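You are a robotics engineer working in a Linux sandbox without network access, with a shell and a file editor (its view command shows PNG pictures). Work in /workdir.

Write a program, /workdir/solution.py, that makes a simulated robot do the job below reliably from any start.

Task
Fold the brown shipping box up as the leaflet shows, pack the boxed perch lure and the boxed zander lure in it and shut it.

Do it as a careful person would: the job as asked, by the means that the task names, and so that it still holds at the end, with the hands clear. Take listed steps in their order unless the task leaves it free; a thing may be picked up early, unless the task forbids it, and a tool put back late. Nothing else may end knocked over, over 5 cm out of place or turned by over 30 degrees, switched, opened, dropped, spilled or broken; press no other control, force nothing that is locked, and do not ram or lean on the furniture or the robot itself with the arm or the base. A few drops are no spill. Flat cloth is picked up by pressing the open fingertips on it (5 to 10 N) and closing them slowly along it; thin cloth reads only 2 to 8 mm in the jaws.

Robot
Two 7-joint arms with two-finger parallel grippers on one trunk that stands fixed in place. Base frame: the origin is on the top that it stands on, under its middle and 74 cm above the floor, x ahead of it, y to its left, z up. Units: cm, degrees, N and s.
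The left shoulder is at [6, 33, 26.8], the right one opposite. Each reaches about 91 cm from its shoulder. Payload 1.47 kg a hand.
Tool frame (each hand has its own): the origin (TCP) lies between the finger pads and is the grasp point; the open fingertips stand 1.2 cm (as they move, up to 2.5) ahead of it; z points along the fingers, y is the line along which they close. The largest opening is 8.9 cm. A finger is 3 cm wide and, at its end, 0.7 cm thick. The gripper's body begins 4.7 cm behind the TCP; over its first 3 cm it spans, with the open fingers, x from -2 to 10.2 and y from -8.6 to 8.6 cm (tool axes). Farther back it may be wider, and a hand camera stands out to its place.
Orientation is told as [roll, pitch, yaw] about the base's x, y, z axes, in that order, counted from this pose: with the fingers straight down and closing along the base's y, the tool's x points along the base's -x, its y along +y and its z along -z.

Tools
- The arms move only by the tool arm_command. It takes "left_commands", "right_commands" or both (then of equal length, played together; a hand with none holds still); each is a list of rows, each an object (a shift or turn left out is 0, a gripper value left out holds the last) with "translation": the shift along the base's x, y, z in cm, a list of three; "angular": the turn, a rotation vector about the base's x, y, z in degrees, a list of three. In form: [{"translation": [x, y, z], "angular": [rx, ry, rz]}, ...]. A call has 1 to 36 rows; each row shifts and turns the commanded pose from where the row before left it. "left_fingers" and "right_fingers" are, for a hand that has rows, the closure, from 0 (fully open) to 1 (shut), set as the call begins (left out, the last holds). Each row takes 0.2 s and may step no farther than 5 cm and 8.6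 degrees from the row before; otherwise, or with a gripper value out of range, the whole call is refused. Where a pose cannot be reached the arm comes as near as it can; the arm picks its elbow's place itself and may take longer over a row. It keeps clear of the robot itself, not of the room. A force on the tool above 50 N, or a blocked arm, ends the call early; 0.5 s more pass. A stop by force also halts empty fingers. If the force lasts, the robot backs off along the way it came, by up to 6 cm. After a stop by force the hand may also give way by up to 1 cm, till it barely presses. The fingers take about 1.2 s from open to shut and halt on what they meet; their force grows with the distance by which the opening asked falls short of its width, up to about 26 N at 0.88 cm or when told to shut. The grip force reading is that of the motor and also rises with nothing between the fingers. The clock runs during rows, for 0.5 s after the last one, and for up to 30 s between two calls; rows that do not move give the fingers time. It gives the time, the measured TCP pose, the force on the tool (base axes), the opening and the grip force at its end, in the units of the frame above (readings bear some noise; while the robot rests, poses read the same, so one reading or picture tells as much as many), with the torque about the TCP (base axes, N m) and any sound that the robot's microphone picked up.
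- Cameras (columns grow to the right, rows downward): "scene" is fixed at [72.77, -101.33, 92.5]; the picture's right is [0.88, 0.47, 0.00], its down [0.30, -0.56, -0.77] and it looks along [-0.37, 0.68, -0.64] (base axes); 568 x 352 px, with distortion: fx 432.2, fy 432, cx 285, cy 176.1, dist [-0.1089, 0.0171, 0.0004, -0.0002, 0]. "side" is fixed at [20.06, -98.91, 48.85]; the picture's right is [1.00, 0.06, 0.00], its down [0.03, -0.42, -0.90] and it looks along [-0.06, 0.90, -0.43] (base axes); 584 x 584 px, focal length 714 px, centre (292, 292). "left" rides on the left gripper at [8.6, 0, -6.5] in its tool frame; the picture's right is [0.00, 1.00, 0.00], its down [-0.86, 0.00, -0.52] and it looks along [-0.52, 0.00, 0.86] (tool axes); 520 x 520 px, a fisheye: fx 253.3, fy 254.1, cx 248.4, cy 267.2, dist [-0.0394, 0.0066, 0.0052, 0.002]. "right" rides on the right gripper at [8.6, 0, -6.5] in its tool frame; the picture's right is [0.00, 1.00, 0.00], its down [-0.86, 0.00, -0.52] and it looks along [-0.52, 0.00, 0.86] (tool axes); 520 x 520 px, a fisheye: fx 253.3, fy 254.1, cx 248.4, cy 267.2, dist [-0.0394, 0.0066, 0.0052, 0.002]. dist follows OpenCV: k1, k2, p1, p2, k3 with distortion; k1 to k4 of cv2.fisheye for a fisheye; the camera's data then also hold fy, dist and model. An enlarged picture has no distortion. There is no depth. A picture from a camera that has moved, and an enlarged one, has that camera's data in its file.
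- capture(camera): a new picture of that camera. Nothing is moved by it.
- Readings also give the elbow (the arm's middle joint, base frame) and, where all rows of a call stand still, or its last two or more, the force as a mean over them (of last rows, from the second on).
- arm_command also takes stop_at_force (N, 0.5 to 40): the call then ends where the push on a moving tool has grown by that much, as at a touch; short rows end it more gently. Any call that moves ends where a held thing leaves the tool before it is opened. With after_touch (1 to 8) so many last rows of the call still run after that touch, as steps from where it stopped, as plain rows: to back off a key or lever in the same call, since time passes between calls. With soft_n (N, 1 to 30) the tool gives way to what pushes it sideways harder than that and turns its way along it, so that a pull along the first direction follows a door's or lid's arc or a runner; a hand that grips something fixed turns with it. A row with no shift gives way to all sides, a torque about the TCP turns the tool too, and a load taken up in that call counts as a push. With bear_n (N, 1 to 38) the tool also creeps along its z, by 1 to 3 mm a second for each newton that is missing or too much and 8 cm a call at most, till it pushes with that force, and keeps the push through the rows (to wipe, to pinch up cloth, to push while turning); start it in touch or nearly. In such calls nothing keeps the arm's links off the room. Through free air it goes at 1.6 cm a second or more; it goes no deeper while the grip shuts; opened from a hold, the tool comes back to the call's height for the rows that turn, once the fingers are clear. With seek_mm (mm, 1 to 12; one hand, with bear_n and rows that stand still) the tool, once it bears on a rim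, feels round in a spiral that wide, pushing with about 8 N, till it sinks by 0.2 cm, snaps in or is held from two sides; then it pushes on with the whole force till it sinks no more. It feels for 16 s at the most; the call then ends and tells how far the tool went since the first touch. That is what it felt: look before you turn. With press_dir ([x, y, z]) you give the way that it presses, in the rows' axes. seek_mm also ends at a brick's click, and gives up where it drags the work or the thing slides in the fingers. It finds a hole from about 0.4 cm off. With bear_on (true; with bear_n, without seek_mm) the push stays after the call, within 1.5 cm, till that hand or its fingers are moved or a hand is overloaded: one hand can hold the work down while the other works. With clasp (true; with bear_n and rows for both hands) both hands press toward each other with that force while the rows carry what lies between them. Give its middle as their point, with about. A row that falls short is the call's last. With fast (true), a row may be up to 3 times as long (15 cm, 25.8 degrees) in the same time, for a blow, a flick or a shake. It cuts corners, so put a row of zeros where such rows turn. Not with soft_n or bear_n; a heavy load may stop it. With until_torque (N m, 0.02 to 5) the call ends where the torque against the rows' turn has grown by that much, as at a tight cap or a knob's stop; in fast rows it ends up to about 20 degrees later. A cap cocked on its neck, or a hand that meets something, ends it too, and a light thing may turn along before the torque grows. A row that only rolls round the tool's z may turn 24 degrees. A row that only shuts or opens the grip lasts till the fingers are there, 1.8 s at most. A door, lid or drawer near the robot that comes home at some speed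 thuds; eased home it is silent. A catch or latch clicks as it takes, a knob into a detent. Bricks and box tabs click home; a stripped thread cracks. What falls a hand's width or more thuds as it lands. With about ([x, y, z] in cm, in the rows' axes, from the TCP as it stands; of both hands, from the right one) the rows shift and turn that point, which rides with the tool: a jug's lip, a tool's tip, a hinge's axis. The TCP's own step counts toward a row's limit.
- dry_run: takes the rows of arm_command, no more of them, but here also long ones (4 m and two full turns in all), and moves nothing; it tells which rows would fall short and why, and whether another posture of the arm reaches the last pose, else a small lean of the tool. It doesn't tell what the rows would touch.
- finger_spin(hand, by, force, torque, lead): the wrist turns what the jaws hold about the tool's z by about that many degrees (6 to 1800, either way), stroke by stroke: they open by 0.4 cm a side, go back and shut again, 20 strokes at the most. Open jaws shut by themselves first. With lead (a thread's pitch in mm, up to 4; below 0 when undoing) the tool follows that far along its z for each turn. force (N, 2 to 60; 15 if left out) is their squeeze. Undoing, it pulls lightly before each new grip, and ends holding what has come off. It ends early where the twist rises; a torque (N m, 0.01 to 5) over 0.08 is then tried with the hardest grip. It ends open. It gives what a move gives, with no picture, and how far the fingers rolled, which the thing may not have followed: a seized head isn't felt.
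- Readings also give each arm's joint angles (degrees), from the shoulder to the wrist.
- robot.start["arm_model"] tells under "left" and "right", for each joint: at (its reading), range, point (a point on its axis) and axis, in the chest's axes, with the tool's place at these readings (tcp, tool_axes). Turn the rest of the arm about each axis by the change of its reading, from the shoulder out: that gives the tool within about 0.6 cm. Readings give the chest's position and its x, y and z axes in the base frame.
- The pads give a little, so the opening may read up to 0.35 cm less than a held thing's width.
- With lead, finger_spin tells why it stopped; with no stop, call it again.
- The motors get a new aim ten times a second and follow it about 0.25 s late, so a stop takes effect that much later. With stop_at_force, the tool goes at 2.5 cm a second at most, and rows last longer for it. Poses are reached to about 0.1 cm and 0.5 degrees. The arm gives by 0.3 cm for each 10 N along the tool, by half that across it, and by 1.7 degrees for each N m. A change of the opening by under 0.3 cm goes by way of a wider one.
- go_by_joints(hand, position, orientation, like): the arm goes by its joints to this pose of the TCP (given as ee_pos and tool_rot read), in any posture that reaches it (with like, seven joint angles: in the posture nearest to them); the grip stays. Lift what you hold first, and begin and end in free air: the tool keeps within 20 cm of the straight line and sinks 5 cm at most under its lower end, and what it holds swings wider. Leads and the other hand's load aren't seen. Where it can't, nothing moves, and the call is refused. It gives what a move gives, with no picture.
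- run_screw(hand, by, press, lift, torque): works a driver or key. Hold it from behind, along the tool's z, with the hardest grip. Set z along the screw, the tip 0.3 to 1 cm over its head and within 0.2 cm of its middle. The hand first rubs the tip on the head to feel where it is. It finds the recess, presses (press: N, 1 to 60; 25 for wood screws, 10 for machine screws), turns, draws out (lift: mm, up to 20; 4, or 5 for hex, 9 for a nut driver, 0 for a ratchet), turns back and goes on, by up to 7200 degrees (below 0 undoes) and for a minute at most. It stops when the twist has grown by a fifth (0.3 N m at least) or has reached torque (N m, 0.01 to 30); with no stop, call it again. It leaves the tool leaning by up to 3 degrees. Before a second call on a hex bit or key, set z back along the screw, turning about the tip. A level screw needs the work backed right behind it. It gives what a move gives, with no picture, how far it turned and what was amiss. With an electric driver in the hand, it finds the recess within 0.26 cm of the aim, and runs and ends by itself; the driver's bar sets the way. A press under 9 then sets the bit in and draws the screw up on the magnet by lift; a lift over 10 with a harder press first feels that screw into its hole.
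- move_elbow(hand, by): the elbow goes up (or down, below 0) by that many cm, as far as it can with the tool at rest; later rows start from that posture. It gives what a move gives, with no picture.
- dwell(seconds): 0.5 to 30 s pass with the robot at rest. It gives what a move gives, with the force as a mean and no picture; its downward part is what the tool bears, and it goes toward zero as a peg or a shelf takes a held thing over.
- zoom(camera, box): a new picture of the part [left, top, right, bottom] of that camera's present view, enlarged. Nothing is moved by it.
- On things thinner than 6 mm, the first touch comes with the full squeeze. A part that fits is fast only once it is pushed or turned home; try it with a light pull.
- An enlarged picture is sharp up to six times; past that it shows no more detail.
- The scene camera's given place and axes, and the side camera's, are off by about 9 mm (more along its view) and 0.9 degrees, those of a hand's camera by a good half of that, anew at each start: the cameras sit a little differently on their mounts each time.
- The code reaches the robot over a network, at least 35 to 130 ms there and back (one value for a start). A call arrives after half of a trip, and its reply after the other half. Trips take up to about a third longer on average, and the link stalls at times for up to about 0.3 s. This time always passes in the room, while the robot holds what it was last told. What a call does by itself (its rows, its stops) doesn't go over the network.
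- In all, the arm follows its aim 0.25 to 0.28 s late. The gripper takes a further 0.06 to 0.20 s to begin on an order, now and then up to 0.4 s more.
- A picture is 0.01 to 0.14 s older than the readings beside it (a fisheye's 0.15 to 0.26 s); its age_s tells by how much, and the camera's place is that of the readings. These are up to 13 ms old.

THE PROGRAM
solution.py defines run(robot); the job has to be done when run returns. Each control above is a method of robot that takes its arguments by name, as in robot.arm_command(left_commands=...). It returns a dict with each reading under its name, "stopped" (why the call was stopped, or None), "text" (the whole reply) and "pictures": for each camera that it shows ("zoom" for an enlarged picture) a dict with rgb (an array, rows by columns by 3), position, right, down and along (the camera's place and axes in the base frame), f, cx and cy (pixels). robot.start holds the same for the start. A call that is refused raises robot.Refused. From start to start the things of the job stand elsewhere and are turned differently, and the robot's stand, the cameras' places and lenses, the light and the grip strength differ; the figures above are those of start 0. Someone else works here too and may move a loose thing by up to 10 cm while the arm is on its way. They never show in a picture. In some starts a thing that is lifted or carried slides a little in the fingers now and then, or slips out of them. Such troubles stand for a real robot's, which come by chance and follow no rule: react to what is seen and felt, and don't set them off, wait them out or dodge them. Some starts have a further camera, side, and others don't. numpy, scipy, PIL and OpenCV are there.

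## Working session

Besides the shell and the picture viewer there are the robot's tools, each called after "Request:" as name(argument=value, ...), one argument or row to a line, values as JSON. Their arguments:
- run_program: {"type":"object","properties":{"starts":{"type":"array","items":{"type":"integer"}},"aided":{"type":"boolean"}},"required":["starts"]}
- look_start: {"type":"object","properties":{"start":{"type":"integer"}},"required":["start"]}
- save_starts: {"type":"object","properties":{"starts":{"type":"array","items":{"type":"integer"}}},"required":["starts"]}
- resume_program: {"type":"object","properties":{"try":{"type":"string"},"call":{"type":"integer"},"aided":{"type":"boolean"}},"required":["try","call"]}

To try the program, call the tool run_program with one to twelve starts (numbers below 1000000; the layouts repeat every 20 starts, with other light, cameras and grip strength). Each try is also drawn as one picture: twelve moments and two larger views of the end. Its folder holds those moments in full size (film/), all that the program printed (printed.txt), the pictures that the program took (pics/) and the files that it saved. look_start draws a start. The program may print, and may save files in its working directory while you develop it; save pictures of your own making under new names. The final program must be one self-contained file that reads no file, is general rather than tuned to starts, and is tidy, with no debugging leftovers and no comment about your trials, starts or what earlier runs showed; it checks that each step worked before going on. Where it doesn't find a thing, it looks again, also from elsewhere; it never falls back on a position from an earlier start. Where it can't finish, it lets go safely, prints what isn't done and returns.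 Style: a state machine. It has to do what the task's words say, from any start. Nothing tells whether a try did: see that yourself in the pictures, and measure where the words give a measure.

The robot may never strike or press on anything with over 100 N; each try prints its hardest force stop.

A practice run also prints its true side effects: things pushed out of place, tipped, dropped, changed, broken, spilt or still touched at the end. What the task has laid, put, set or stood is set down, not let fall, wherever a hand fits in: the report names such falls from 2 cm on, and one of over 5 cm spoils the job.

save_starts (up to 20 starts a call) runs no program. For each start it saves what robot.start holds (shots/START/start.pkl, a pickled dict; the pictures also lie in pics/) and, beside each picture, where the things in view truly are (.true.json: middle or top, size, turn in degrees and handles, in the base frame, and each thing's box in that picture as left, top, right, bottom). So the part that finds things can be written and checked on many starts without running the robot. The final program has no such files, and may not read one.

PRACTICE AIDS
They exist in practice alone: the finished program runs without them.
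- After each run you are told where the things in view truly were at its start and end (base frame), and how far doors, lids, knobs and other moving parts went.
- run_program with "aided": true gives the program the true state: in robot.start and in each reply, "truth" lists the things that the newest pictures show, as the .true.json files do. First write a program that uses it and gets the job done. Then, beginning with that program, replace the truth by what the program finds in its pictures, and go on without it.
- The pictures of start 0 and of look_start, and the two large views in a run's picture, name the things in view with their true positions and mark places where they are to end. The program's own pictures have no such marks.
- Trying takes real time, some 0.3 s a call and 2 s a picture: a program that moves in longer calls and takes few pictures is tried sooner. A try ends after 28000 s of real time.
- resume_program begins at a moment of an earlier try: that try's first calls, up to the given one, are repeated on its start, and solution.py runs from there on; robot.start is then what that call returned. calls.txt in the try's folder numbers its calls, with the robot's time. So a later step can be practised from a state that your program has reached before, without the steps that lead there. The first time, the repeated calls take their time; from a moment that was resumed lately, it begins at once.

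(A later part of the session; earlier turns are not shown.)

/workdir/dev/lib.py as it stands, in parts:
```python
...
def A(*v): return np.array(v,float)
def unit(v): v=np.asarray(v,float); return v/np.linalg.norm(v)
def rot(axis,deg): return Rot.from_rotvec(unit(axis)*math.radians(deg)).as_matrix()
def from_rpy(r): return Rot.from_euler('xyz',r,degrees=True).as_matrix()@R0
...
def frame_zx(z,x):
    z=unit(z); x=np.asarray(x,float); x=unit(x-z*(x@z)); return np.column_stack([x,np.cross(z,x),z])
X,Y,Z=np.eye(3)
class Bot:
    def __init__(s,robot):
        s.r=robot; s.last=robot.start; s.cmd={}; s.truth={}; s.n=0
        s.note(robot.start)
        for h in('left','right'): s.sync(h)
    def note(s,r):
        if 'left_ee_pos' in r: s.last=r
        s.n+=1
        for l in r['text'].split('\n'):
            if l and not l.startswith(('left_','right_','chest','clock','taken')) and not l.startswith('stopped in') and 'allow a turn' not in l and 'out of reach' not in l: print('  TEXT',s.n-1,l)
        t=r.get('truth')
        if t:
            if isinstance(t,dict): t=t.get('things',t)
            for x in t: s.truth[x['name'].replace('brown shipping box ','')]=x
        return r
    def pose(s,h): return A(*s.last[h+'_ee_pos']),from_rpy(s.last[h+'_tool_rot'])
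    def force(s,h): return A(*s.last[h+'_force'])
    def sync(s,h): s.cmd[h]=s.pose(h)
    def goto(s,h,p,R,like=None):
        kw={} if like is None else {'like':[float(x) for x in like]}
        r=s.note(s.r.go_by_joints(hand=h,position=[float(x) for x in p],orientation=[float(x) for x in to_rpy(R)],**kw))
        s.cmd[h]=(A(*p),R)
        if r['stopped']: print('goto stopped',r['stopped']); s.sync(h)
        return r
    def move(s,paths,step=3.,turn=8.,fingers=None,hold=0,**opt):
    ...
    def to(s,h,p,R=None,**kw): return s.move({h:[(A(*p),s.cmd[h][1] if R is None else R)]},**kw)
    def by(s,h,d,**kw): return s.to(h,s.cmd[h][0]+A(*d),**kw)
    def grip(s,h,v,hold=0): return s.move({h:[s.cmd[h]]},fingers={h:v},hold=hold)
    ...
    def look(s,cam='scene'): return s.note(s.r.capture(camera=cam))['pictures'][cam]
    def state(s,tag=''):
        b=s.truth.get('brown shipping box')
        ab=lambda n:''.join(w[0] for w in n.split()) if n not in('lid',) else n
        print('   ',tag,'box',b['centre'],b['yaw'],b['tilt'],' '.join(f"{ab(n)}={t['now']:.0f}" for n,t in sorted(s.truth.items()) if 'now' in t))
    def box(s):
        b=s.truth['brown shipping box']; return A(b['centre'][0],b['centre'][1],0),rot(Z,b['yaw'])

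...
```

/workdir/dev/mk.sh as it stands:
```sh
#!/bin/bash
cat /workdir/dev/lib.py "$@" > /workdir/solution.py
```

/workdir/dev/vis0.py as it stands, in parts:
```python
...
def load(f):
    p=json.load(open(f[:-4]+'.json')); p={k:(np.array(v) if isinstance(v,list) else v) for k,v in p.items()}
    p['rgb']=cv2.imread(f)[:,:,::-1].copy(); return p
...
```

View /tmp/m.png

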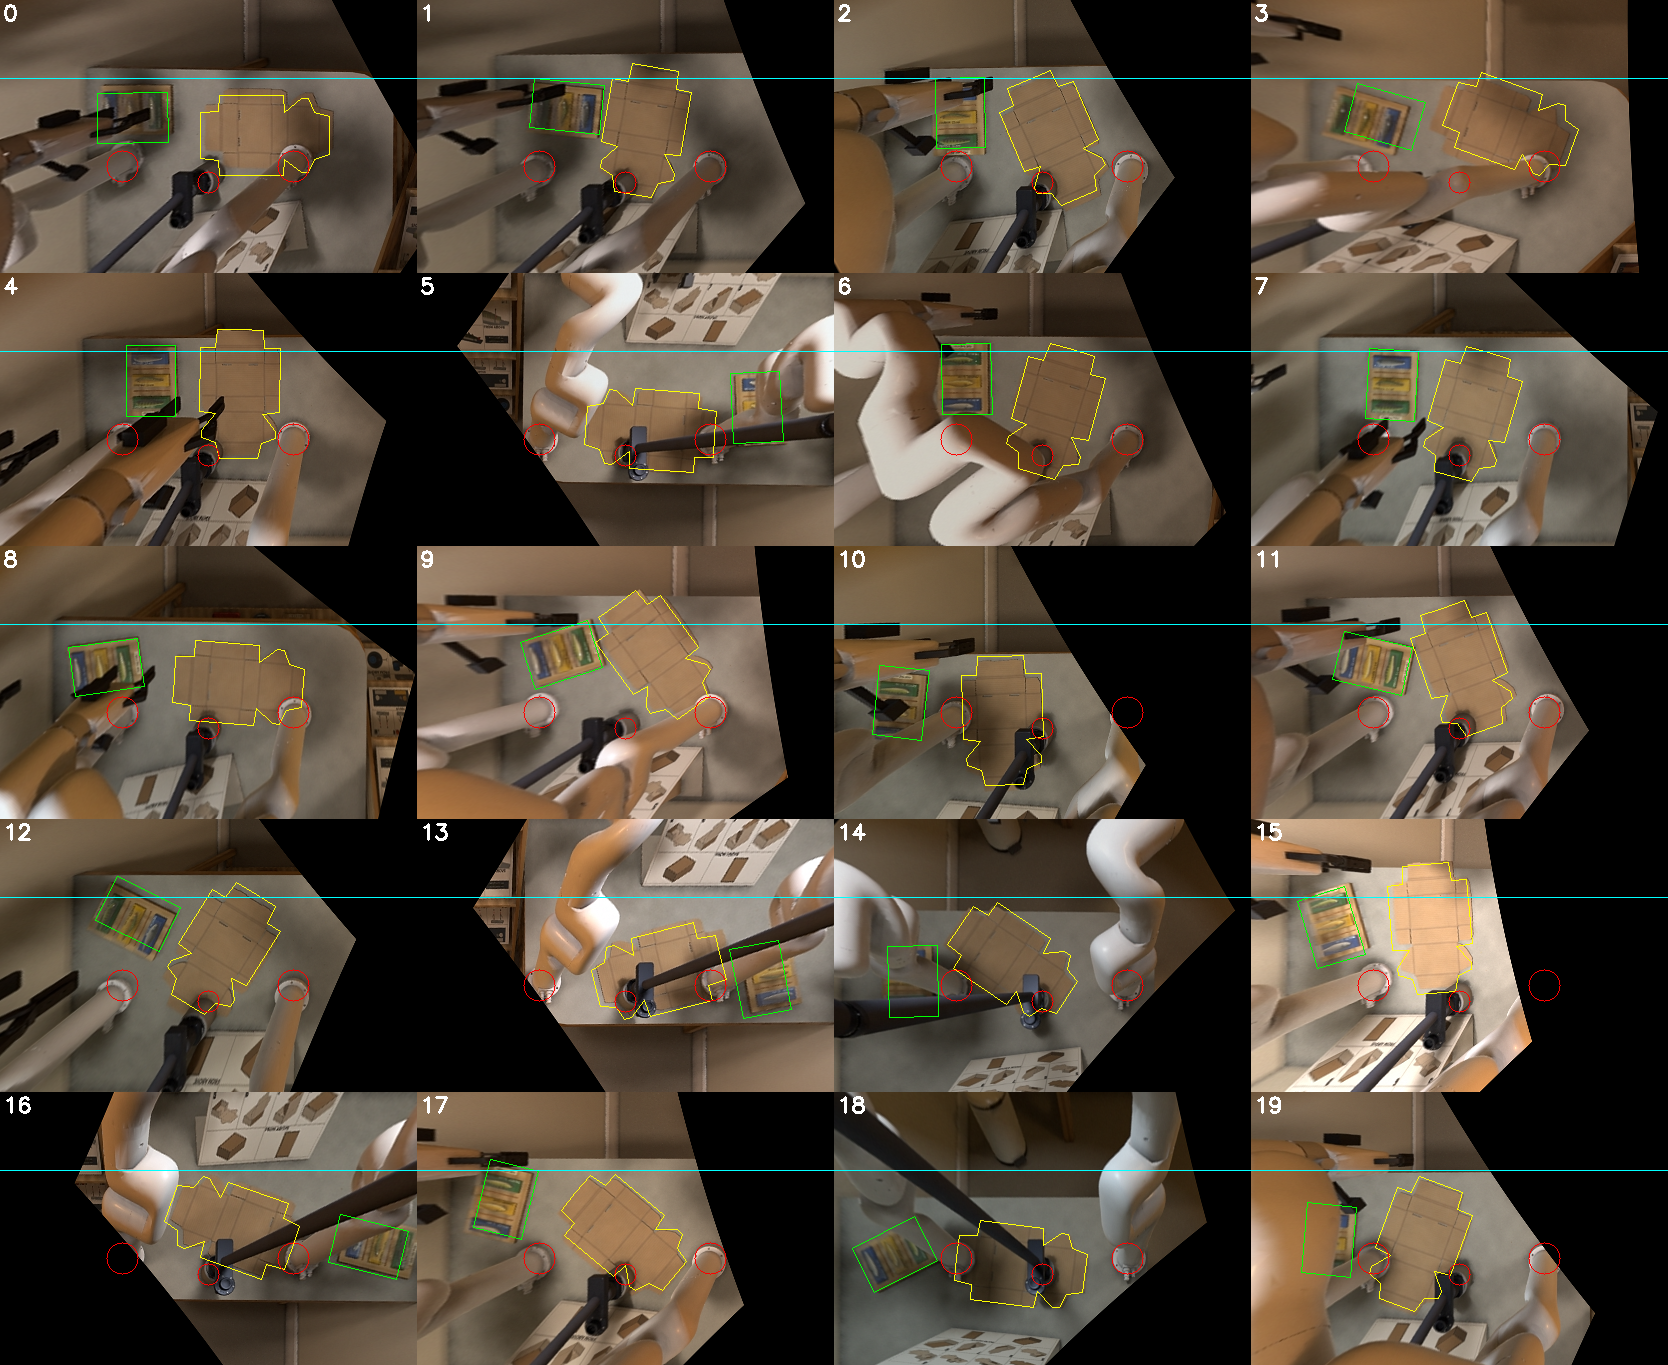

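```bash
cd /workdir/dev
cat > kin.py <<'E'
def skew(a): return np.array([[0,-a[2],a[1]],[a[2],0,-a[0]],[-a[1],a[0],0]])
class Chain:
    def __init__(s,m,chest):
        s.at=A(*m['at']); s.lo,s.hi=np.array(m['range']).T
        s.pt=np.array(m['point'])+chest; s.ax=np.array([unit(a) for a in m['axis']])
        s.tcp=A(*m['tcp'])+chest; s.R=Rot.from_matrix(np.array(m['tool_axes']).T).as_matrix()
        s.K=[skew(a) for a in s.ax]; s.K2=[k@k for k in s.K]
    def fk(s,q):
        q=np.atleast_2d(q); n=len(q); d=np.radians(q-s.at); R=np.tile(np.eye(3),(n,1,1)); t=np.zeros((n,3))
        pts=np.zeros((n,7,3)); axs=np.zeros((n,7,3))
        for j in range(7):
            pts[:,j]=R@s.pt[j]+t; axs[:,j]=R@s.ax[j]
            R=R@(np.eye(3)+np.sin(d[:,j])[:,None,None]*s.K[j]+(1-np.cos(d[:,j]))[:,None,None]*s.K2[j])
            t=pts[:,j]-R@s.pt[j]
        return R@s.tcp+t,R@s.R,pts,axs
    def ik(s,p,R,q,it=40):
        q=np.array(np.atleast_2d(q),float)
        for i in range(it):
            P,Q,pts,axs=s.fk(q)
            e=np.c_[p-P,20*Rot.from_matrix(R@Q.transpose(0,2,1)).as_rotvec()]
            J=np.concatenate([np.cross(axs,P[:,None]-pts),20*axs],2).transpose(0,2,1)
            Ji=J.transpose(0,2,1)@np.linalg.inv(J@J.transpose(0,2,1)+1.0*np.eye(6))
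            dq=(Ji@e[...,None])[...,0]
            if i<it-6:
                g=np.zeros_like(q); g[:,2]=-0.3*np.radians(q[:,2]); g[:,4]=-0.1*np.radians(q[:,4])
                g+=0.01*(np.maximum(s.lo+15-q,0)-np.maximum(q-s.hi+15,0))
                dq+=g-(Ji@(J@g[...,None]))[...,0]
            dq=np.degrees(dq); dq*=np.minimum(1,25/(np.abs(dq).max(1,keepdims=True)+1e-9))
            q=np.clip(q+dq,s.lo+1,s.hi-1)
        return q,np.linalg.norm(e,axis=1)
    def best(s,p,R):
        sg=s.ax[0][2]; d=p-s.pt[0]; a=sg*math.degrees(math.atan2(d[1],d[0]))
        q,e=s.ik(p,R,[[a,-10,0,115,0,75,k] for k in(-130,-45,45,130)])
        c=e*100+np.abs(q[:,2])*.1+np.abs(q[:,4])*.1+np.abs(q[:,6])*.05
        i=np.argmin(c); return q[i],e[i]
E
python3 - <<'E'
s=open('lib.py').read()
s=s.replace("class Bot:","#KIN\nclass Bot:")
s=s.replace("        for h in('left','right'): s.sync(h)\n","""        for h in('left','right'): s.sync(h)
        m=robot.start.get('arm_model') or MODEL
        s.kin={h:Chain(m[h],A(0,0,26.8)) for h in m}
""",1)
s=s.replace("""        kw={} if like is None""","""        if like is None:
            like,e=s.kin[h].best(p,R)
            if e>0.3: print('  IK poor',h,e,like)
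        kw={} if like is None""")
import pickle
m=pickle.load(open('../shots/0/start.pkl','rb'))['arm_model']
s=s.replace("#KIN\n","MODEL="+repr(m)+"\n"+open('kin.py').read())
open('lib.py','w').write(s)
E
python3 - <<'E'
exec(open('/workdir/dev/lib.py').read())
import time
for h,sg in(('left',1),('right',-1)):
  k=Chain(MODEL[h],A(0,0,26.8))
  t=time.time()
  for p,r in (([33,0,3],[0,0,0]),([21,15*sg,3],[0,0,0]),([21,15*sg,3],[0,0,180]),([21,15*sg,3],[-10*sg,0,180]),([40,0,3],[0,0,90]),([40,0,3],[0,0,-90])):
    q,e=k.best(A(*p),from_rpy(r)); print(h,p,r,q,round(e,2),k.fk(q)[2][0,3])
  print(time.time()-t)
k=Chain(MODEL['right'],A(0,0,26.8)); print(k.fk(np.zeros(7)))
E
```

```text
left [33, 0, 3] [0, 0, 0] [  50.71   13.42   -0.    138.07   -0.01   28.49 -129.29] 0.0 [13.54 23.79 54.09]
left [21, 15, 3] [0, 0, 0] [  50.18  -19.11    0.    176.16   -0.01   22.93 -129.81] 0.0 [ 3.03 36.56 56.21]
left [21, 15, 3] [0, 0, 180] [ 50.18 -19.14   0.01 176.18  -0.01  22.94  50.19] 0.0 [ 3.02 36.58 56.21]
left [21, 15, 3] [-10, 0, 180] [ 52.2  -13.47   1.43 169.18 -10.37  32.77  62.7 ] 0.0 [ 4.84 34.29 56.52]
left [40, 0, 3] [0, 0, 90] [ 44.14  20.05  -0.   127.72  -0.    32.21 -45.87] 0.0 [16.75 22.57 52.53]
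left [40, 0, 3] [0, 0, -90] [ 44.15  20.05   0.   127.72  -0.01  32.21 134.15] 0.0 [16.74 22.57 52.53]
0.27584195137023926
right [33, 0, 3] [0, 0, 0] [  50.71   13.39   -0.    138.13   -0.01   28.47 -129.3 ] 0.0 [ 13.53 -23.8   54.09]
right [21, -15, 3] [0, 0, 0] [  50.19  -19.15    0.    176.21   -0.     22.93 -129.82] 0.0 [  3.02 -36.58  56.21]
right [21, -15, 3] [0, 0, 180] [ 50.2  -19.16   0.01 176.22   0.    22.93  50.19] 0.0 [  3.02 -36.58  56.2 ]
right [21, -15, 3] [10, 0, 180] [ 52.21 -13.49   1.43 169.21 -10.36  32.76  62.71] 0.0 [  4.84 -34.29  56.52]
right [40, 0, 3] [0, 0, 90] [ 44.15  20.03   0.   127.76  -0.01  32.2  134.15] 0.0 [ 16.74 -22.58  52.53]
right [40, 0, 3] [0, 0, -90] [ 44.14  20.02  -0.   127.77  -0.01  32.19 -45.86] 0.0 [ 16.74 -22.58  52.54]
0.26088619232177734
(array([[ -4.1 , -32.99, 115.04]]), array([[[-1.,  0.,  0.],
        [-0., -1.,  0.],
        [ 0.,  0.,  1.]]]), array([[[  6.  , -33.  ,  26.8 ],
        [  6.  , -33.  ,  26.8 ],
        [  6.  , -33.  ,  56.1 ],
        [ 11.25, -33.  ,  56.11],
        [  3.5 , -33.  ,  90.36],
        [  3.5 , -33.  ,  90.36],
        [ -4.1 , -33.  , 100.06]]]), array([[[ 0.,  0.,  1.],
        [ 0.,  1.,  0.],
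        [ 0.,  0.,  1.],
        [ 0.,  1., -0.],
        [ 0.,  0.,  1.],
        [-0.,  1., -0.],
        [ 0.,  0.,  1.]]]))
```

```bash
cd /workdir/dev; cat >> lib.py <<'E'
def tip_ahead(o):
    a=math.acos((o/2-0.9)/5.5)-math.atan2(4.2039,3.5465)
    return 3.5465*math.sin(a)+4.2039*math.cos(a)-2.99
def cs(a): return math.cos(math.radians(a)),math.sin(math.radians(a))
OTHER={'left':'right','right':'left'}
class Work:
    def __init__(s,b): s.b=b; s.upd()
    def upd(s,tag=''):
        b=s.b; b.look(); b.state(tag); s.c,s.R=b.box(); s.U,s.V=s.R[:,0],s.R[:,1]
    def P(s,u,v,z): return s.c+s.R@A(u,v,z)
    def D(s,u,v,z): return s.R@A(u,v,z)
    def log(s,tag,h,tip=A(0,0,0)):
        b=s.b; p,R=b.pose(h); print(f'  [{b.n-1}]',tag,h[0],s.R.T@(p+R@tip-s.c),'F',s.R.T@b.force(h),'o',b.last[h+'_opening'],'| other F',s.R.T@b.force(OTHER[h]),'STOP' if b.last['stopped'] else '')
    def hold(s,h,u,v,R,n=18,top=13):
        b=s.b; tip=A(0,0,2.42); p=s.P(u,v,0.3)-R@tip
        b.goto(h,p+top*Z,R); b.move({h:[(p+0.6*Z,R)]},fingers={h:1})
        b.move({h:[b.cmd[h]]},hold=8,bear_n=n,bear_on=True,press_dir=[0,0,-1]); s.log('hold',h,tip)
    def rise(s,h,z=14):
        b=s.b; b.sync(h); p,R=b.cmd[h]; b.to(h,A(p[0],p[1],z))
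E
cat > e5.py <<'E'
def side(w,sg,top=110):
    b=w.b; h='left' if (sg*w.U)[1]>0 else 'right'; g=OTHER[h]
    out=sg*w.U; ax=np.cross(Z,out)
    R=rot(ax,12)@frame_zx(-Z,w.V)
    o=3.0; tip=A(0,np.sign(R[:,1]@out)*o/2,tip_ahead(o))
    at=lambda u,z:(w.P(sg*u,0,z)-R@tip,R)
    b.goto(h,*at(17,12)); b.grip(h,1-o/8.9)
    w.hold(g,-sg*4,0,rot(ax,-8)@frame_zx(-Z,-out))
    b.move({h:[at(16.2,1.5)]}); b.move({h:[at(16.2,0.17)]},step=0.5,hold=1); w.log('down',h,tip)
    b.move({h:[at(15.5,0.17)]},step=0.2,hold=5,bear_n=9,press_dir=list(-out)); w.log('edge',h,tip)
    p,_=b.pose(h); q=w.R.T@(p+R@tip-w.c); r=abs(q[0])-9.4
    arc=lambda a,r:at(9.4+r*cs(a)[0],q[2]+r*cs(a)[1])
    b.move({h:[arc(a,r) for a in np.arange(2,21,2)]},bear_n=9,press_dir=list(-out)); w.log('a20',h,tip); w.b.look(); b.state()
    b.move({h:[arc(a,r) for a in np.arange(22.5,46,2.5)]},bear_n=7,press_dir=list(-out)); w.log('a45',h,tip); w.b.look(); b.state()
    b.move({h:[arc(a,r-0.2*(a-45)/25) for a in np.arange(50,71,5)]},hold=3); w.log('a70',h,tip); w.b.look(); b.state()
    b.move({h:[at(10.3,4.8),at(9.5,4.5)]},step=0.3,hold=3); w.log('a90',h,tip); w.b.look(); b.state()
    b.move({h:[at(9.55-4.35*math.tan(math.radians(top-90)),4.5)]},step=0.3,hold=3); w.log('top',h,tip); w.b.look(); b.state()
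    b.move({h:[at(10.8,4.5)]},step=0.5,hold=1); w.log('rel',h,tip); w.b.look(); b.state()
    w.rise(h); w.rise(g); w.upd('done')
def run(robot):
    b=Bot(robot); w=Work(b)
    side(w,1)
    side(w,-1,113)
E
./mk.sh e5.py
```

```text
(no output)
```

Request:
run_program(
  starts=[15],
  aided=true,
)

```text
start 15: the program ran to its end; ended at 83 s after 47 calls; force stops 0; side effects: none; picture: runs/011_start15/film.png
truly, at the start (base frame, cm): brown shipping box middle [33.1, 11.2, 0.2], turned 95.0 degrees; boxed perch lure middle [35.6, 51.5, 1.9], turned 107.0 degrees; brown shipping box inside top [33.0, 11.2, 0.3], turned 95.0 degrees; boxed zander lure middle [27.4, 48.9, 1.9], turned 107.0 degrees; brown shipping box left front ear middle [43.4, -0.4, 0.2], turned to -0.0 degrees (shut 90.0, open 0.0); order board middle [28.2, 49.1, 0.6], turned 107.0 degrees; brown shipping box wall top middle [46.2, 12.3, 0.2], turned to -0.0 degrees (shut 90.0, open 0.0); brown shipping box front wall middle [42.8, 12.0, 0.2], turned to -0.0 degrees (shut 90.0, open 0.0); brown shipping box inner wall middle [49.5, 12.6, 0.2], turned to -0.0 degrees (shut 90.0, open 0.0); brown shipping box left side middle [34.2, -1.2, 0.2], turned to -0.0 degrees (shut 90.0, open 0.0); brown shipping box right front ear middle [41.3, 24.4, 0.2], turned to -0.0 degrees (shut 90.0, open 0.0); boxed roach lure middle [19.2, 46.3, 1.9], turned 107.0 degrees; brown shipping box right side middle [32.1, 23.6, 0.2], turned to -0.0 degrees (shut 90.0, open 0.0); brown shipping box left back ear middle [25.0, -2.0, 0.2], turned to 0.0 degrees (shut 90.0, open 0.0); brown shipping box back wall middle [23.4, 10.3, 0.2], turned to -0.0 degrees (shut 90.0, open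 0.0); brown shipping box right back ear middle [22.8, 22.8, 0.2], turned to 0.0 degrees (shut 90.0, open 0.0)
truly, at the end (base frame, cm): brown shipping box middle [33.4, 11.2, 0.2], turned 95.0 degrees; boxed perch lure middle [35.6, 51.5, 1.9], turned 107.0 degrees; brown shipping box inside top [33.2, 11.2, 0.3], turned 95.0 degrees; boxed zander lure middle [27.4, 48.9, 1.9], turned 107.0 degrees; brown shipping box left side middle [34.5, -1.2, 0.2], turned to 0.0 degrees (shut 90.0, open 0.0); brown shipping box right side middle [32.3, 23.6, 0.4], turned to 4.0 degrees (shut 90.0, open 0.0); brown shipping box left front ear middle [43.7, -0.4, 0.2], turned to 0.0 degrees (shut 90.0, open 0.0); brown shipping box left back ear middle [25.2, -2.0, 0.2], turned to 0.1 degrees (shut 90.0, open 0.0); brown shipping box back wall middle [23.7, 10.4, 0.2], turned to 0.0 degrees (shut 90.0, open 0.0); brown shipping box front wall middle [43.1, 12.1, 0.2], turned to 0.0 degrees (shut 90.0, open 0.0); brown shipping box right back ear middle [23.1, 22.8, 0.4], turned to 0.0 degrees (shut 90.0, open 0.0); brown shipping box right front ear middle [41.6, 24.4, 0.4], turned to -0.0 degrees (shut 90.0, open 0.0); brown shipping box wall top middle [46.5, 12.3, 0.2], turned to -0.0 degrees (shut 90.0, open 0.0); brown shipping box inner wall middle [49.8, 12.6, 0.2], turned to -0.0 degrees (shut 90.0, open 0.0); brown shipping box lid middle [14.5, 9.6, 0.2], turned to -0.0 degrees (shut 90.0, open 0.0); brown shipping box left lid wing middle [15.2, -1.5, 0.2], turned to 0.0 degrees (shut 90.0, open 0.0)
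truly, parts that move: brown shipping box left front ear turns from 90 (shut) to 0 (open) degrees: -0 at the start, -0 to -0 on the way, 0 at the end; brown shipping box wall top turns from 90 (shut) to 0 (open) degrees: -0 at the start, -0 to -0 on the way, -0 at the end; brown shipping box front wall turns from 90 (shut) to 0 (open) degrees: -0 at the start, -0 to -0 on the way, 0 at the end; brown shipping box inner wall turns from 90 (shut) to 0 (open) degrees: -0 at the start, -0 to -0 on the way, -0 at the end; brown shipping box left side turns from 90 (shut) to 0 (open) degrees: -0 at the start, -0 to -0 on the way, 0 at the end; brown shipping box right front ear turns from 90 (shut) to 0 (open) degrees: -0 at the start, -0 to -0 on the way, -0 at the end; brown shipping box right side turns from 90 (shut) to 0 (open) degrees: -0 at the start, -0 to 18.8 on the way, 4 at the end; brown shipping box left back ear turns from 90 (shut) to 0 (open) degrees: 0 at the start, 0 to 0.1 on the way, 0.1 at the end
48] F [-0.29  0.13  0.2 ] o 2.95 | other F [-6.52  4.69 19.3 ] 
     box [33.3, 11.2, 0.2] 95.0 0 bw=0 fw=0 iw=-0 lbe=0 lfe=0 llw=0 ls=0 lid=-0 rbe=0 rfe=-0 rlw=-0 rs=4 wt=-0
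  [16] a90 l [9.51 0.03 4.42] F [0.62 0.15 0.7 ] o 2.95 | other F [-5.16  4.17 19.1 ] 
     box [33.3, 11.2, 0.2] 95.0 0 bw=0 fw=0 iw=-0 lbe=0 lfe=0 llw=0 ls=0 lid=-0 rbe=0 rfe=-0 rlw=-0 rs=4 wt=-0
  [18] top l [7.97 0.03 4.49] F [-0.13 -0.39  0.1 ] o 2.95 | other F [-6.52  4.69 19.3 ] 
     box [33.3, 11.3, 0.2] 95.0 0 bw=0 fw=0 iw=-0 lbe=0 lfe=0 llw=0 ls=0 lid=-0 rbe=0 rfe=-0 rlw=-0 rs=4 wt=-0
  [20] rel l [10.87 -0.02  4.53] F [ 0.58 -0.25  0.2 ] o 2.95 | other F [-4.51  4.71 19.3 ] 
     box [33.3, 11.3, 0.2] 95.0 0 bw=0 fw=0 iw=-0 lbe=0 lfe=0 llw=0 ls=0 lid=-0 rbe=0 rfe=-0 rlw=-0 rs=4 wt=-0
    done box [33.3, 11.3, 0.2] 95.0 0 bw=0 fw=0 iw=-0 lbe=0 lfe=0 llw=0 ls=0 lid=-0 rbe=0 rfe=-0 rlw=-0 rs=4 wt=-0
  [29] hold l [ 4.08 -0.07  0.45] F [ 2.13  5.94 17.1 ] o 0.0 | other F [-0.98  0.29 -0.8 ] 
  [31] down r [-16.25  -0.01   0.19] F [0.13 0.29 0.9 ] o 3.01 | other F [ 2.46  6.31 18.3 ] 
  [32] edge r [-13.87  -0.06   0.39] F [-2.59 -0.88  4.5 ] o 3.02 | other F [ 1.49  5.59 16.9 ] 
  [33] a20 r [-10.21   0.1    1.68] F [0.44 0.46 0.7 ] o 3.0 | other F [ 2.43  6.01 16.6 ] 
     box [33.4, 11.2, 0.2] 95.0 0 bw=0 fw=0 iw=-0 lbe=0 lfe=0 llw=0 ls=0 lid=-0 rbe=0 rfe=-0 rlw=0 rs=4 wt=-0
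  [35] a45 r [-9.28 -0.01  3.55] F [ 0.07  0.8  -0.5 ] o 3.0 | other F [ 1.96  5.15 16.4 ] 
     box [33.4, 11.2, 0.2] 95.0 0 bw=0 fw=0 iw=-0 lbe=0 lfe=0 llw=0 ls=0 lid=-0 rbe=0 rfe=-0 rlw=0 rs=4 wt=-0
  [37] a70 r [-10.9   -0.01   4.39] F [0.2  1.19 1.  ] o 3.0 | other F [ 2.62  4.69 16.5 ] 
     box [33.4, 11.2, 0.2] 95.0 0 bw=0 fw=0 iw=-0 lbe=0 lfe=0 llw=0 ls=0 lid=-0 rbe=0 rfe=-0 rlw=0 rs=4 wt=-0
  [39] a90 r [-9.54  0.    4.57] F [-0.48  0.24 -0.5 ] o 3.0 | other F [ 0.45  5.18 13.9 ] 
     box [33.4, 11.2, 0.2] 95.0 0 bw=0 fw=0 iw=-0 lbe=0 lfe=0 llw=0 ls=0 lid=-0 rbe=0 rfe=-0 rlw=0 rs=4 wt=-0
  [41] top r [-7.76  0.03  4.53] F [0.  0.  0.6] o 3.0 | other F [ 3.14  4.94 18.2 ] 
     box [33.4, 11.2, 0.2] 95.0 0 bw=0 fw=0 iw=-0 lbe=0 lfe=0 llw=0 ls=0 lid=-0 rbe=0 rfe=-0 rlw=0 rs=4 wt=-0
  [43] rel r [-10.82  -0.04   4.61] F [-0.24 -0.48  0.1 ] o 3.0 | other F [ 3.39  5.43 19.5 ] 
     box [33.4, 11.2, 0.2] 95.0 0 bw=0 fw=0 iw=-0 lbe=0 lfe=0 llw=0 ls=0 lid=-0 rbe=0 rfe=-0 rlw=0 rs=4 wt=-0
    done box [33.4, 11.2, 0.2] 95.0 0 bw=0 fw=0 iw=-0 lbe=0 lfe=0 llw=0 ls=0 lid=-0 rbe=0 rfe=-0 rlw=0 rs=4 wt=-0
```

```bash
cd /workdir; head -11 runs/011_start15/printed.txt | cut -c1-150
```

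```text
     box [33.1, 11.2, 0.2] 95.0 0 bw=-0 fw=-0 iw=-0 lbe=0 lfe=-0 ls=-0 rbe=0 rfe=-0 rs=-0 wt=-0
  [6] hold r [-3.94 -0.1   0.46] F [-3.69  4.84 15.8 ] o 0.01 | other F [0.03 0.3  0.8 ] 
  [8] down l [16.22  0.    0.13] F [-0.04 -0.5   0.  ] o 2.95 | other F [-4.39  3.8  16.7 ] 
  [9] edge l [15.35 -0.05  0.12] F [9.48 0.48 3.  ] o 3.15 | other F [-4.16  4.08 17.1 ] 
  [10] a20 l [15.   -0.06  2.11] F [ 6.27 -0.65 -2.  ] o 3.05 | other F [-4.29  3.79 17.3 ] 
     box [33.2, 11.2, 0.2] 95.0 0 bw=0 fw=0 iw=-0 lbe=0 lfe=0 llw=0 ls=0 lid=-0 rbe=0 rfe=-0 rlw=-0 rs=19 wt=-0
  [12] a45 l [12.42  0.1   4.36] F [-0.38  0.23 -0.2 ] o 2.95 | other F [-3.59  2.62 16.  ] 
     box [33.2, 11.2, 0.2] 95.0 0 bw=0 fw=0 iw=-0 lbe=0 lfe=0 llw=0 ls=0 lid=-0 rbe=0 rfe=-0 rlw=-0 rs=4 wt=-0
  [14] a70 l [11.4  -0.09  5.48] F [-0.29  0.13  0.2 ] o 2.95 | other F [-6.52  4.69 19.3 ] 
     box [33.3, 11.2, 0.2] 95.0 0 bw=0 fw=0 iw=-0 lbe=0 lfe=0 llw=0 ls=0 lid=-0 rbe=0 rfe=-0 rlw=-0 rs=4 wt=-0
  [16] a90 l [9.51 0.03 4.42] F [0.62 0.15 0.7 ] o 2.95 | other F [-5.16  4.17 19.1 ] 
```

```bash
cd /workdir/dev; cat > e6.py <<'E'
def run(robot):
    b=Bot(robot); w=Work(b); h='left'; g='right'
    w.hold(g,-4,0,rot(w.V,-8)@frame_zx(-Z,-w.U),n=30)
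    R=frame_zx(-Z,w.V); tip=A(0,0,2.42)
    at=lambda u,v,z:(w.P(u,v,z)-R@tip,R)
    b.goto(h,*at(12,0,8)); b.grip(h,1)
    for u in (10.5,19):
        b.move({h:[at(u,0,3),at(u,0,0.8 if u<15 else 0.5)]})
        b.move({h:[b.cmd[h]]},hold=8,bear_n=10); w.log('press',h,tip)
        for i in range(2): b.by(h,w.U*1.5,step=0.25,hold=0); w.log('slide',h,tip)
        b.by(h,[0,0,0],hold=4); w.log('rest',h,tip)
        w.rise(h,6)
    w.upd()
    for name,R,half in (('back',frame_zx(-Z,w.V),0.7),('narrow',frame_zx(-Z,w.U),1.5)):
        tip=A(0,0,2.42)-half*R.T@w.U
        b.goto(h,*at(16.3,0,6)); b.move({h:[at(16.3,0,0.5)]})
        b.move({h:[b.cmd[h]]},hold=6,bear_n=3); w.log('down',h,tip)
        b.by(h,-0.1*Z)
        b.by(h,-0.6*w.U,step=0.2,hold=6,bear_n=13,press_dir=list(-w.U)); w.log('edge',h,tip)
        q=w.R.T@(b.pose(h)[0]+R@tip-w.c); r=q[0]-9.4-0.3
        arc=lambda a,r:at(9.4+r*cs(a)[0],0,q[2]+r*cs(a)[1])
        b.move({h:[arc(a,r+0.3) for a in np.arange(1,9,1)]},bear_n=13,press_dir=list(-w.U)); w.log(name,h,tip); w.upd()
        b.by(h,1.5*w.U); w.upd(); w.rise(h,8)
E
./mk.sh e6.py
```

```text
(no output)
```

Request:
run_program(
  starts=[15],
  aided=true,
)

```text
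start 15: the program ran to its end; ended at 66 s after 39 calls; force stops 1, the hardest at 50 N; side effects: lure box is still touched; picture: runs/012_start15/film.png
truly, at the start (base frame, cm): brown shipping box middle [33.1, 11.2, 0.2], turned 95.0 degrees; boxed perch lure middle [35.6, 51.5, 1.9], turned 107.0 degrees; brown shipping box inside top [33.0, 11.2, 0.3], turned 95.0 degrees; boxed zander lure middle [27.4, 48.9, 1.9], turned 107.0 degrees; brown shipping box left front ear middle [43.4, -0.4, 0.2], turned to -0.0 degrees (shut 90.0, open 0.0); order board middle [28.2, 49.1, 0.6], turned 107.0 degrees; brown shipping box wall top middle [46.2, 12.3, 0.2], turned to -0.0 degrees (shut 90.0, open 0.0); brown shipping box front wall middle [42.8, 12.0, 0.2], turned to -0.0 degrees (shut 90.0, open 0.0); brown shipping box inner wall middle [49.5, 12.6, 0.2], turned to -0.0 degrees (shut 90.0, open 0.0); brown shipping box left side middle [34.2, -1.2, 0.2], turned to -0.0 degrees (shut 90.0, open 0.0); brown shipping box right front ear middle [41.3, 24.4, 0.2], turned to -0.0 degrees (shut 90.0, open 0.0); boxed roach lure middle [19.2, 46.3, 1.9], turned 107.0 degrees; brown shipping box right side middle [32.1, 23.6, 0.2], turned to -0.0 degrees (shut 90.0, open 0.0); brown shipping box left back ear middle [25.0, -2.0, 0.2], turned to 0.0 degrees (shut 90.0, open 0.0); brown shipping box back wall middle [23.4, 10.3, 0.2], turned to -0.0 degrees (shut 90.0, open 0.0); brown shipping box right back ear middle [22.8, 22.8, 0.2], turned to 0.0 degrees (shut 90.0, open 0.0)
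truly, at the end (base frame, cm): brown shipping box middle [33.5, 8.3, 0.2], turned 95.0 degrees; boxed perch lure middle [35.6, 51.5, 1.9], turned 107.0 degrees; brown shipping box inside top [33.3, 8.3, 0.3], turned 95.0 degrees; boxed zander lure middle [27.4, 48.9, 1.9], turned 107.0 degrees; brown shipping box right side middle [32.4, 20.7, 0.2], turned to 1.1 degrees (shut 90.0, open 0.0); brown shipping box front wall middle [43.2, 9.1, 0.2], turned to 0.0 degrees (shut 90.0, open 0.0); brown shipping box back wall middle [23.8, 7.5, 0.2], turned to 0.0 degrees (shut 90.0, open 0.0); brown shipping box left side middle [34.5, -4.1, 0.2], turned to 0.1 degrees (shut 90.0, open 0.0); brown shipping box wall top middle [46.5, 9.4, 0.2], turned to -0.0 degrees (shut 90.0, open 0.0); brown shipping box right back ear middle [23.2, 19.9, 0.2], turned to 0.1 degrees (shut 90.0, open 0.0); brown shipping box right front ear middle [41.6, 21.5, 0.2], turned to 0.0 degrees (shut 90.0, open 0.0); brown shipping box left front ear middle [43.7, -3.3, 0.2], turned to 0.0 degrees (shut 90.0, open 0.0); brown shipping box left back ear middle [25.3, -4.9, 0.2], turned to 0.1 degrees (shut 90.0, open 0.0); brown shipping box inner wall middle [49.9, 9.7, 0.2], turned to -0.0 degrees (shut 90.0, open 0.0); brown shipping box lid middle [14.6, 6.7, 0.2], turned to 0.0 degrees (shut 90.0, open 0.0); brown shipping box right lid wing middle [13.3, 17.8, 0.2], turned to 0.0 degrees (shut 90.0, open 0.0)
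truly, parts that move: brown shipping box left front ear turns from 90 (shut) to 0 (open) degrees: -0 at the start, -0 to -0 on the way, 0 at the end; brown shipping box wall top turns from 90 (shut) to 0 (open) degrees: -0 at the start, -0 to -0 on the way, -0 at the end; brown shipping box front wall turns from 90 (shut) to 0 (open) degrees: -0 at the start, -0 to -0 on the way, 0 at the end; brown shipping box inner wall turns from 90 (shut) to 0 (open) degrees: -0 at the start, -0 to -0 on the way, -0 at the end; brown shipping box left side turns from 90 (shut) to 0 (open) degrees: -0 at the start, -0 to 0.1 on the way, 0.1 at the end; brown shipping box right front ear turns from 90 (shut) to 0 (open) degrees: -0 at the start, -0 to -0 on the way, 0 at the end; brown shipping box right side turns from 90 (shut) to 0 (open) degrees: -0 at the start, -0 to 1.1 on the way, 1.1 at the end; brown shipping box left back ear turns from 90 (shut) to 0 (open) degrees: 0 at the start, 0 to 0.1 on the way, 0.1 at the end
 other F [-4.95  5.35 28.1 ] 
  TEXT 14 stops so far: 1, the hardest at 50 N
  [14] press l [19.34  0.24  0.03] F [-0.39  0.13  1.2 ] o 0.02 | other F [-0.93  0.88  2.9 ] STOP
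  TEXT 15 stops so far: 1, the hardest at 50 N
  [15] slide l [20.84  0.2   0.05] F [-0.19  1.22 -0.7 ] o 0.02 | other F [-0.71 -0.04  2.5 ] 
  TEXT 16 stops so far: 1, the hardest at 50 N
  [16] slide l [22.3   0.23  0.01] F [ 0.27  0.78 -0.2 ] o 0.02 | other F [-0.06  0.41  1.5 ] 
  TEXT 17 stops so far: 1, the hardest at 50 N
  [17] rest l [22.29  0.24  0.01] F [-0.22 -0.18 -0.2 ] o 0.02 | other F [-1.03  0.89  2.7 ] 
  TEXT 18 stops so far: 1, the hardest at 50 N
     box [33.3, 11.4, 0.2] 95.0 0 bw=0 fw=0 iw=-0 lbe=0 lfe=0 llw=0 ls=0 lid=-0 rbe=0 rfe=0 rlw=0 rs=0 wt=-0
  TEXT 20 stops so far: 1, the hardest at 50 N
  TEXT 21 stops so far: 1, the hardest at 50 N
  TEXT 22 stops so far: 1, the hardest at 50 N
  [22] down l [16.34 -0.03  0.01] F [1.34 1.59 3.5 ] o 0.02 | other F [-1.   -0.01  1.8 ] 
  TEXT 23 stops so far: 1, the hardest at 50 N
  TEXT 24 stops so far: 1, the hardest at 50 N
  [24] edge l [14.9  -0.03  0.02] F [6.43 2.35 7.5 ] o 0.02 | other F [-1.52  0.94  2.3 ] 
  TEXT 25 stops so far: 1, the hardest at 50 N
  [25] back l [12.94  0.02  0.63] F [ 0.26 -0.52  0.3 ] o 0.02 | other F [-1.26 -0.59  2.2 ] 
     box [33.4, 10.4, 0.2] 95.0 0 bw=0 fw=0 iw=-0 lbe=0 lfe=0 llw=0 ls=0 lid=-0 rbe=0 rfe=0 rlw=0 rs=-0 wt=-0
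  TEXT 27 stops so far: 1, the hardest at 50 N
     box [33.4, 10.4, 0.2] 95.0 0 bw=0 fw=0 iw=-0 lbe=0 lfe=0 llw=0 ls=0 lid=-0 rbe=0 rfe=0 rlw=0 rs=-0 wt=-0
  TEXT 29 stops so far: 1, the hardest at 50 N
  TEXT 30 stops so far: 1, the hardest at 50 N
  TEXT 31 stops so far: 1, the hardest at 50 N
  TEXT 32 stops so far: 1, the hardest at 50 N
  [32] down l [16.43 -0.12  0.01] F [-0.68  0.26  0.6 ] o 0.02 | other F [-0.37  0.33  2.1 ] 
  TEXT 33 stops so far: 1, the hardest at 50 N
  TEXT 34 stops so far: 1, the hardest at 50 N
  [34] edge l [14.68 -0.15  0.02] F [4.01 1.05 2.4 ] o 0.02 | other F [-1.38  0.32  1.6 ] 
  TEXT 35 stops so far: 1, the hardest at 50 N
  [35] narrow l [13.26 -0.04  0.62] F [ 0.49 -0.14  0.9 ] o 0.02 | other F [-0.07  0.31  1.7 ] 
     box [33.5, 8.3, 0.2] 95.0 0 bw=0 fw=0 iw=-0 lbe=0 lfe=0 llw=0 ls=0 lid=0 rbe=0 rfe=0 rlw=0 rs=1 wt=-0
  TEXT 37 stops so far: 1, the hardest at 50 N
     box [33.5, 8.3, 0.2] 95.0 0 bw=0 fw=0 iw=-0 lbe=0 lfe=0 llw=0 ls=0 lid=0 rbe=0 rfe=0 rlw=0 rs=1 wt=-0
  TEXT 39 stops so far: 1, the hardest at 50 N
```

```bash
cd /workdir; head -11 runs/012_start15/printed.txt | cut -c1-150; sed -i "s/'chest','clock','taken'/'chest','clock','taken','stops so far'/" dev/lib.py
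```

```text
     box [33.1, 11.2, 0.2] 95.0 0 bw=-0 fw=-0 iw=-0 lbe=0 lfe=-0 ls=-0 rbe=0 rfe=-0 rs=-0 wt=-0
  [4] hold r [-3.91 -0.23  0.46] F [-6.84  7.93 30.3 ] o 0.0 | other F [ 0.26 -0.52 -0.4 ] 
  [8] press l [10.47  0.02  0.29] F [2.39 3.2  8.9 ] o 0.02 | other F [-5.94  6.64 28.7 ] 
  [9] slide l [11.7  -0.19  0.32] F [-2.49 -0.89  4.5 ] o 0.02 | other F [-5.66  6.42 28.7 ] 
  [10] slide l [13.19 -0.31  0.29] F [-4.67 -0.6   7.6 ] o 0.02 | other F [-6.42  5.78 29.6 ] 
  [11] rest l [13.2  -0.31  0.29] F [-3.84 -0.27  7.1 ] o 0.02 | other F [-4.95  5.35 28.1 ] 
  TEXT 14 stops so far: 1, the hardest at 50 N
  [14] press l [19.34  0.24  0.03] F [-0.39  0.13  1.2 ] o 0.02 | other F [-0.93  0.88  2.9 ] STOP
  TEXT 15 stops so far: 1, the hardest at 50 N
  [15] slide l [20.84  0.2   0.05] F [-0.19  1.22 -0.7 ] o 0.02 | other F [-0.71 -0.04  2.5 ] 
  TEXT 16 stops so far: 1, the hardest at 50 N
```

```bash
cd /workdir/dev
cat > e5.py <<'E'
def side(w,sg,top=110,narrow=True):
    b=w.b; h='left' if (sg*w.U)[1]>0 else 'right'; g=OTHER[h]
    out=sg*w.U; ax=np.cross(Z,out)
    R=frame_zx(-Z,out if narrow else w.V); tip=A(0,0,2.42)-(1.5 if narrow else 0.7)*R.T@out
    at=lambda u,z:(w.P(sg*u,0,z)-R@tip,R)
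    cur=lambda:(w.R.T@(b.cmd[h][0]+R@tip-w.c))*A(sg,1,1)
    b.goto(h,*at(17,12)); b.grip(h,1)
    w.hold(g,-sg*4.5,0,rot(ax,-8)@frame_zx(-Z,-out),n=22)
    b.move({h:[at(16.3,0.6)]}); b.move({h:[at(16.3,-0.3)]},step=0.1,stop_at_force=2); w.log('down',h,tip)
    b.move({h:[at(15.3,cur()[2]-0.03)]},step=0.2,hold=2); w.log('edge',h,tip)
    for i in range(4):
        f=b.force(h)@out
        if f>12: break
        b.by(h,-out*np.clip((14-f)/25,0.1,0.4),step=0.2,hold=2); w.log('edge',h,tip)
    q=cur(); r=q[0]-9.4
    arc=lambda a,r:at(9.4+r*cs(a)[0],0.05+r*cs(a)[1])
    b.move({h:[arc(a,r) for a in np.arange(2,21,2)]},hold=2); w.log('a20',h,tip); w.b.look(); b.state()
    b.move({h:[arc(a,r+0.2*(a-20)/25) for a in np.arange(22.5,46,2.5)]},hold=2); w.log('a45',h,tip); w.b.look(); b.state()
    b.move({h:[at(14.8,4.6),at(16,3.5),at(16,0.8)]},step=0.6); w.log('rel',h,tip); w.b.look(); b.state()
    b.move({h:[at(14.9,0.8),at(14.35,1.7),at(13.7,2.5),at(12.4,3.5)]},step=0.4,hold=3); w.log('a60',h,tip); w.b.look(); b.state()
    b.move({h:[at(11,4),at(9.55,4)]},step=0.5,hold=3); w.log('a90',h,tip); w.b.look(); b.state()
    b.move({h:[at(9.55-3.85*math.tan(math.radians(top-90)),4)]},step=0.3,hold=3); w.log('top',h,tip); w.b.look(); b.state()
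    b.move({h:[at(11,4)]},step=0.5,hold=1); w.log('rel',h,tip)
    w.rise(h); w.rise(g); w.upd('done')
def run(robot):
    b=Bot(robot); w=Work(b)
    side(w,1)
    side(w,-1,113,False)
E
python3 - <<'E'
s=open('lib.py').read()
s=s.replace('''' '.join(f"{ab(n)}={t['now']:.0f}" for n,t in sorted(s.truth.items()) if 'now' in t))''','''' '.join(f"{ab(n)}={t['now']:.0f}" for n,t in sorted(s.truth.items()) if abs(t.get('now',0))>0.6))''')
open('lib.py','w').write(s)
E
./mk.sh e5.py
```

```text
(no output)
```

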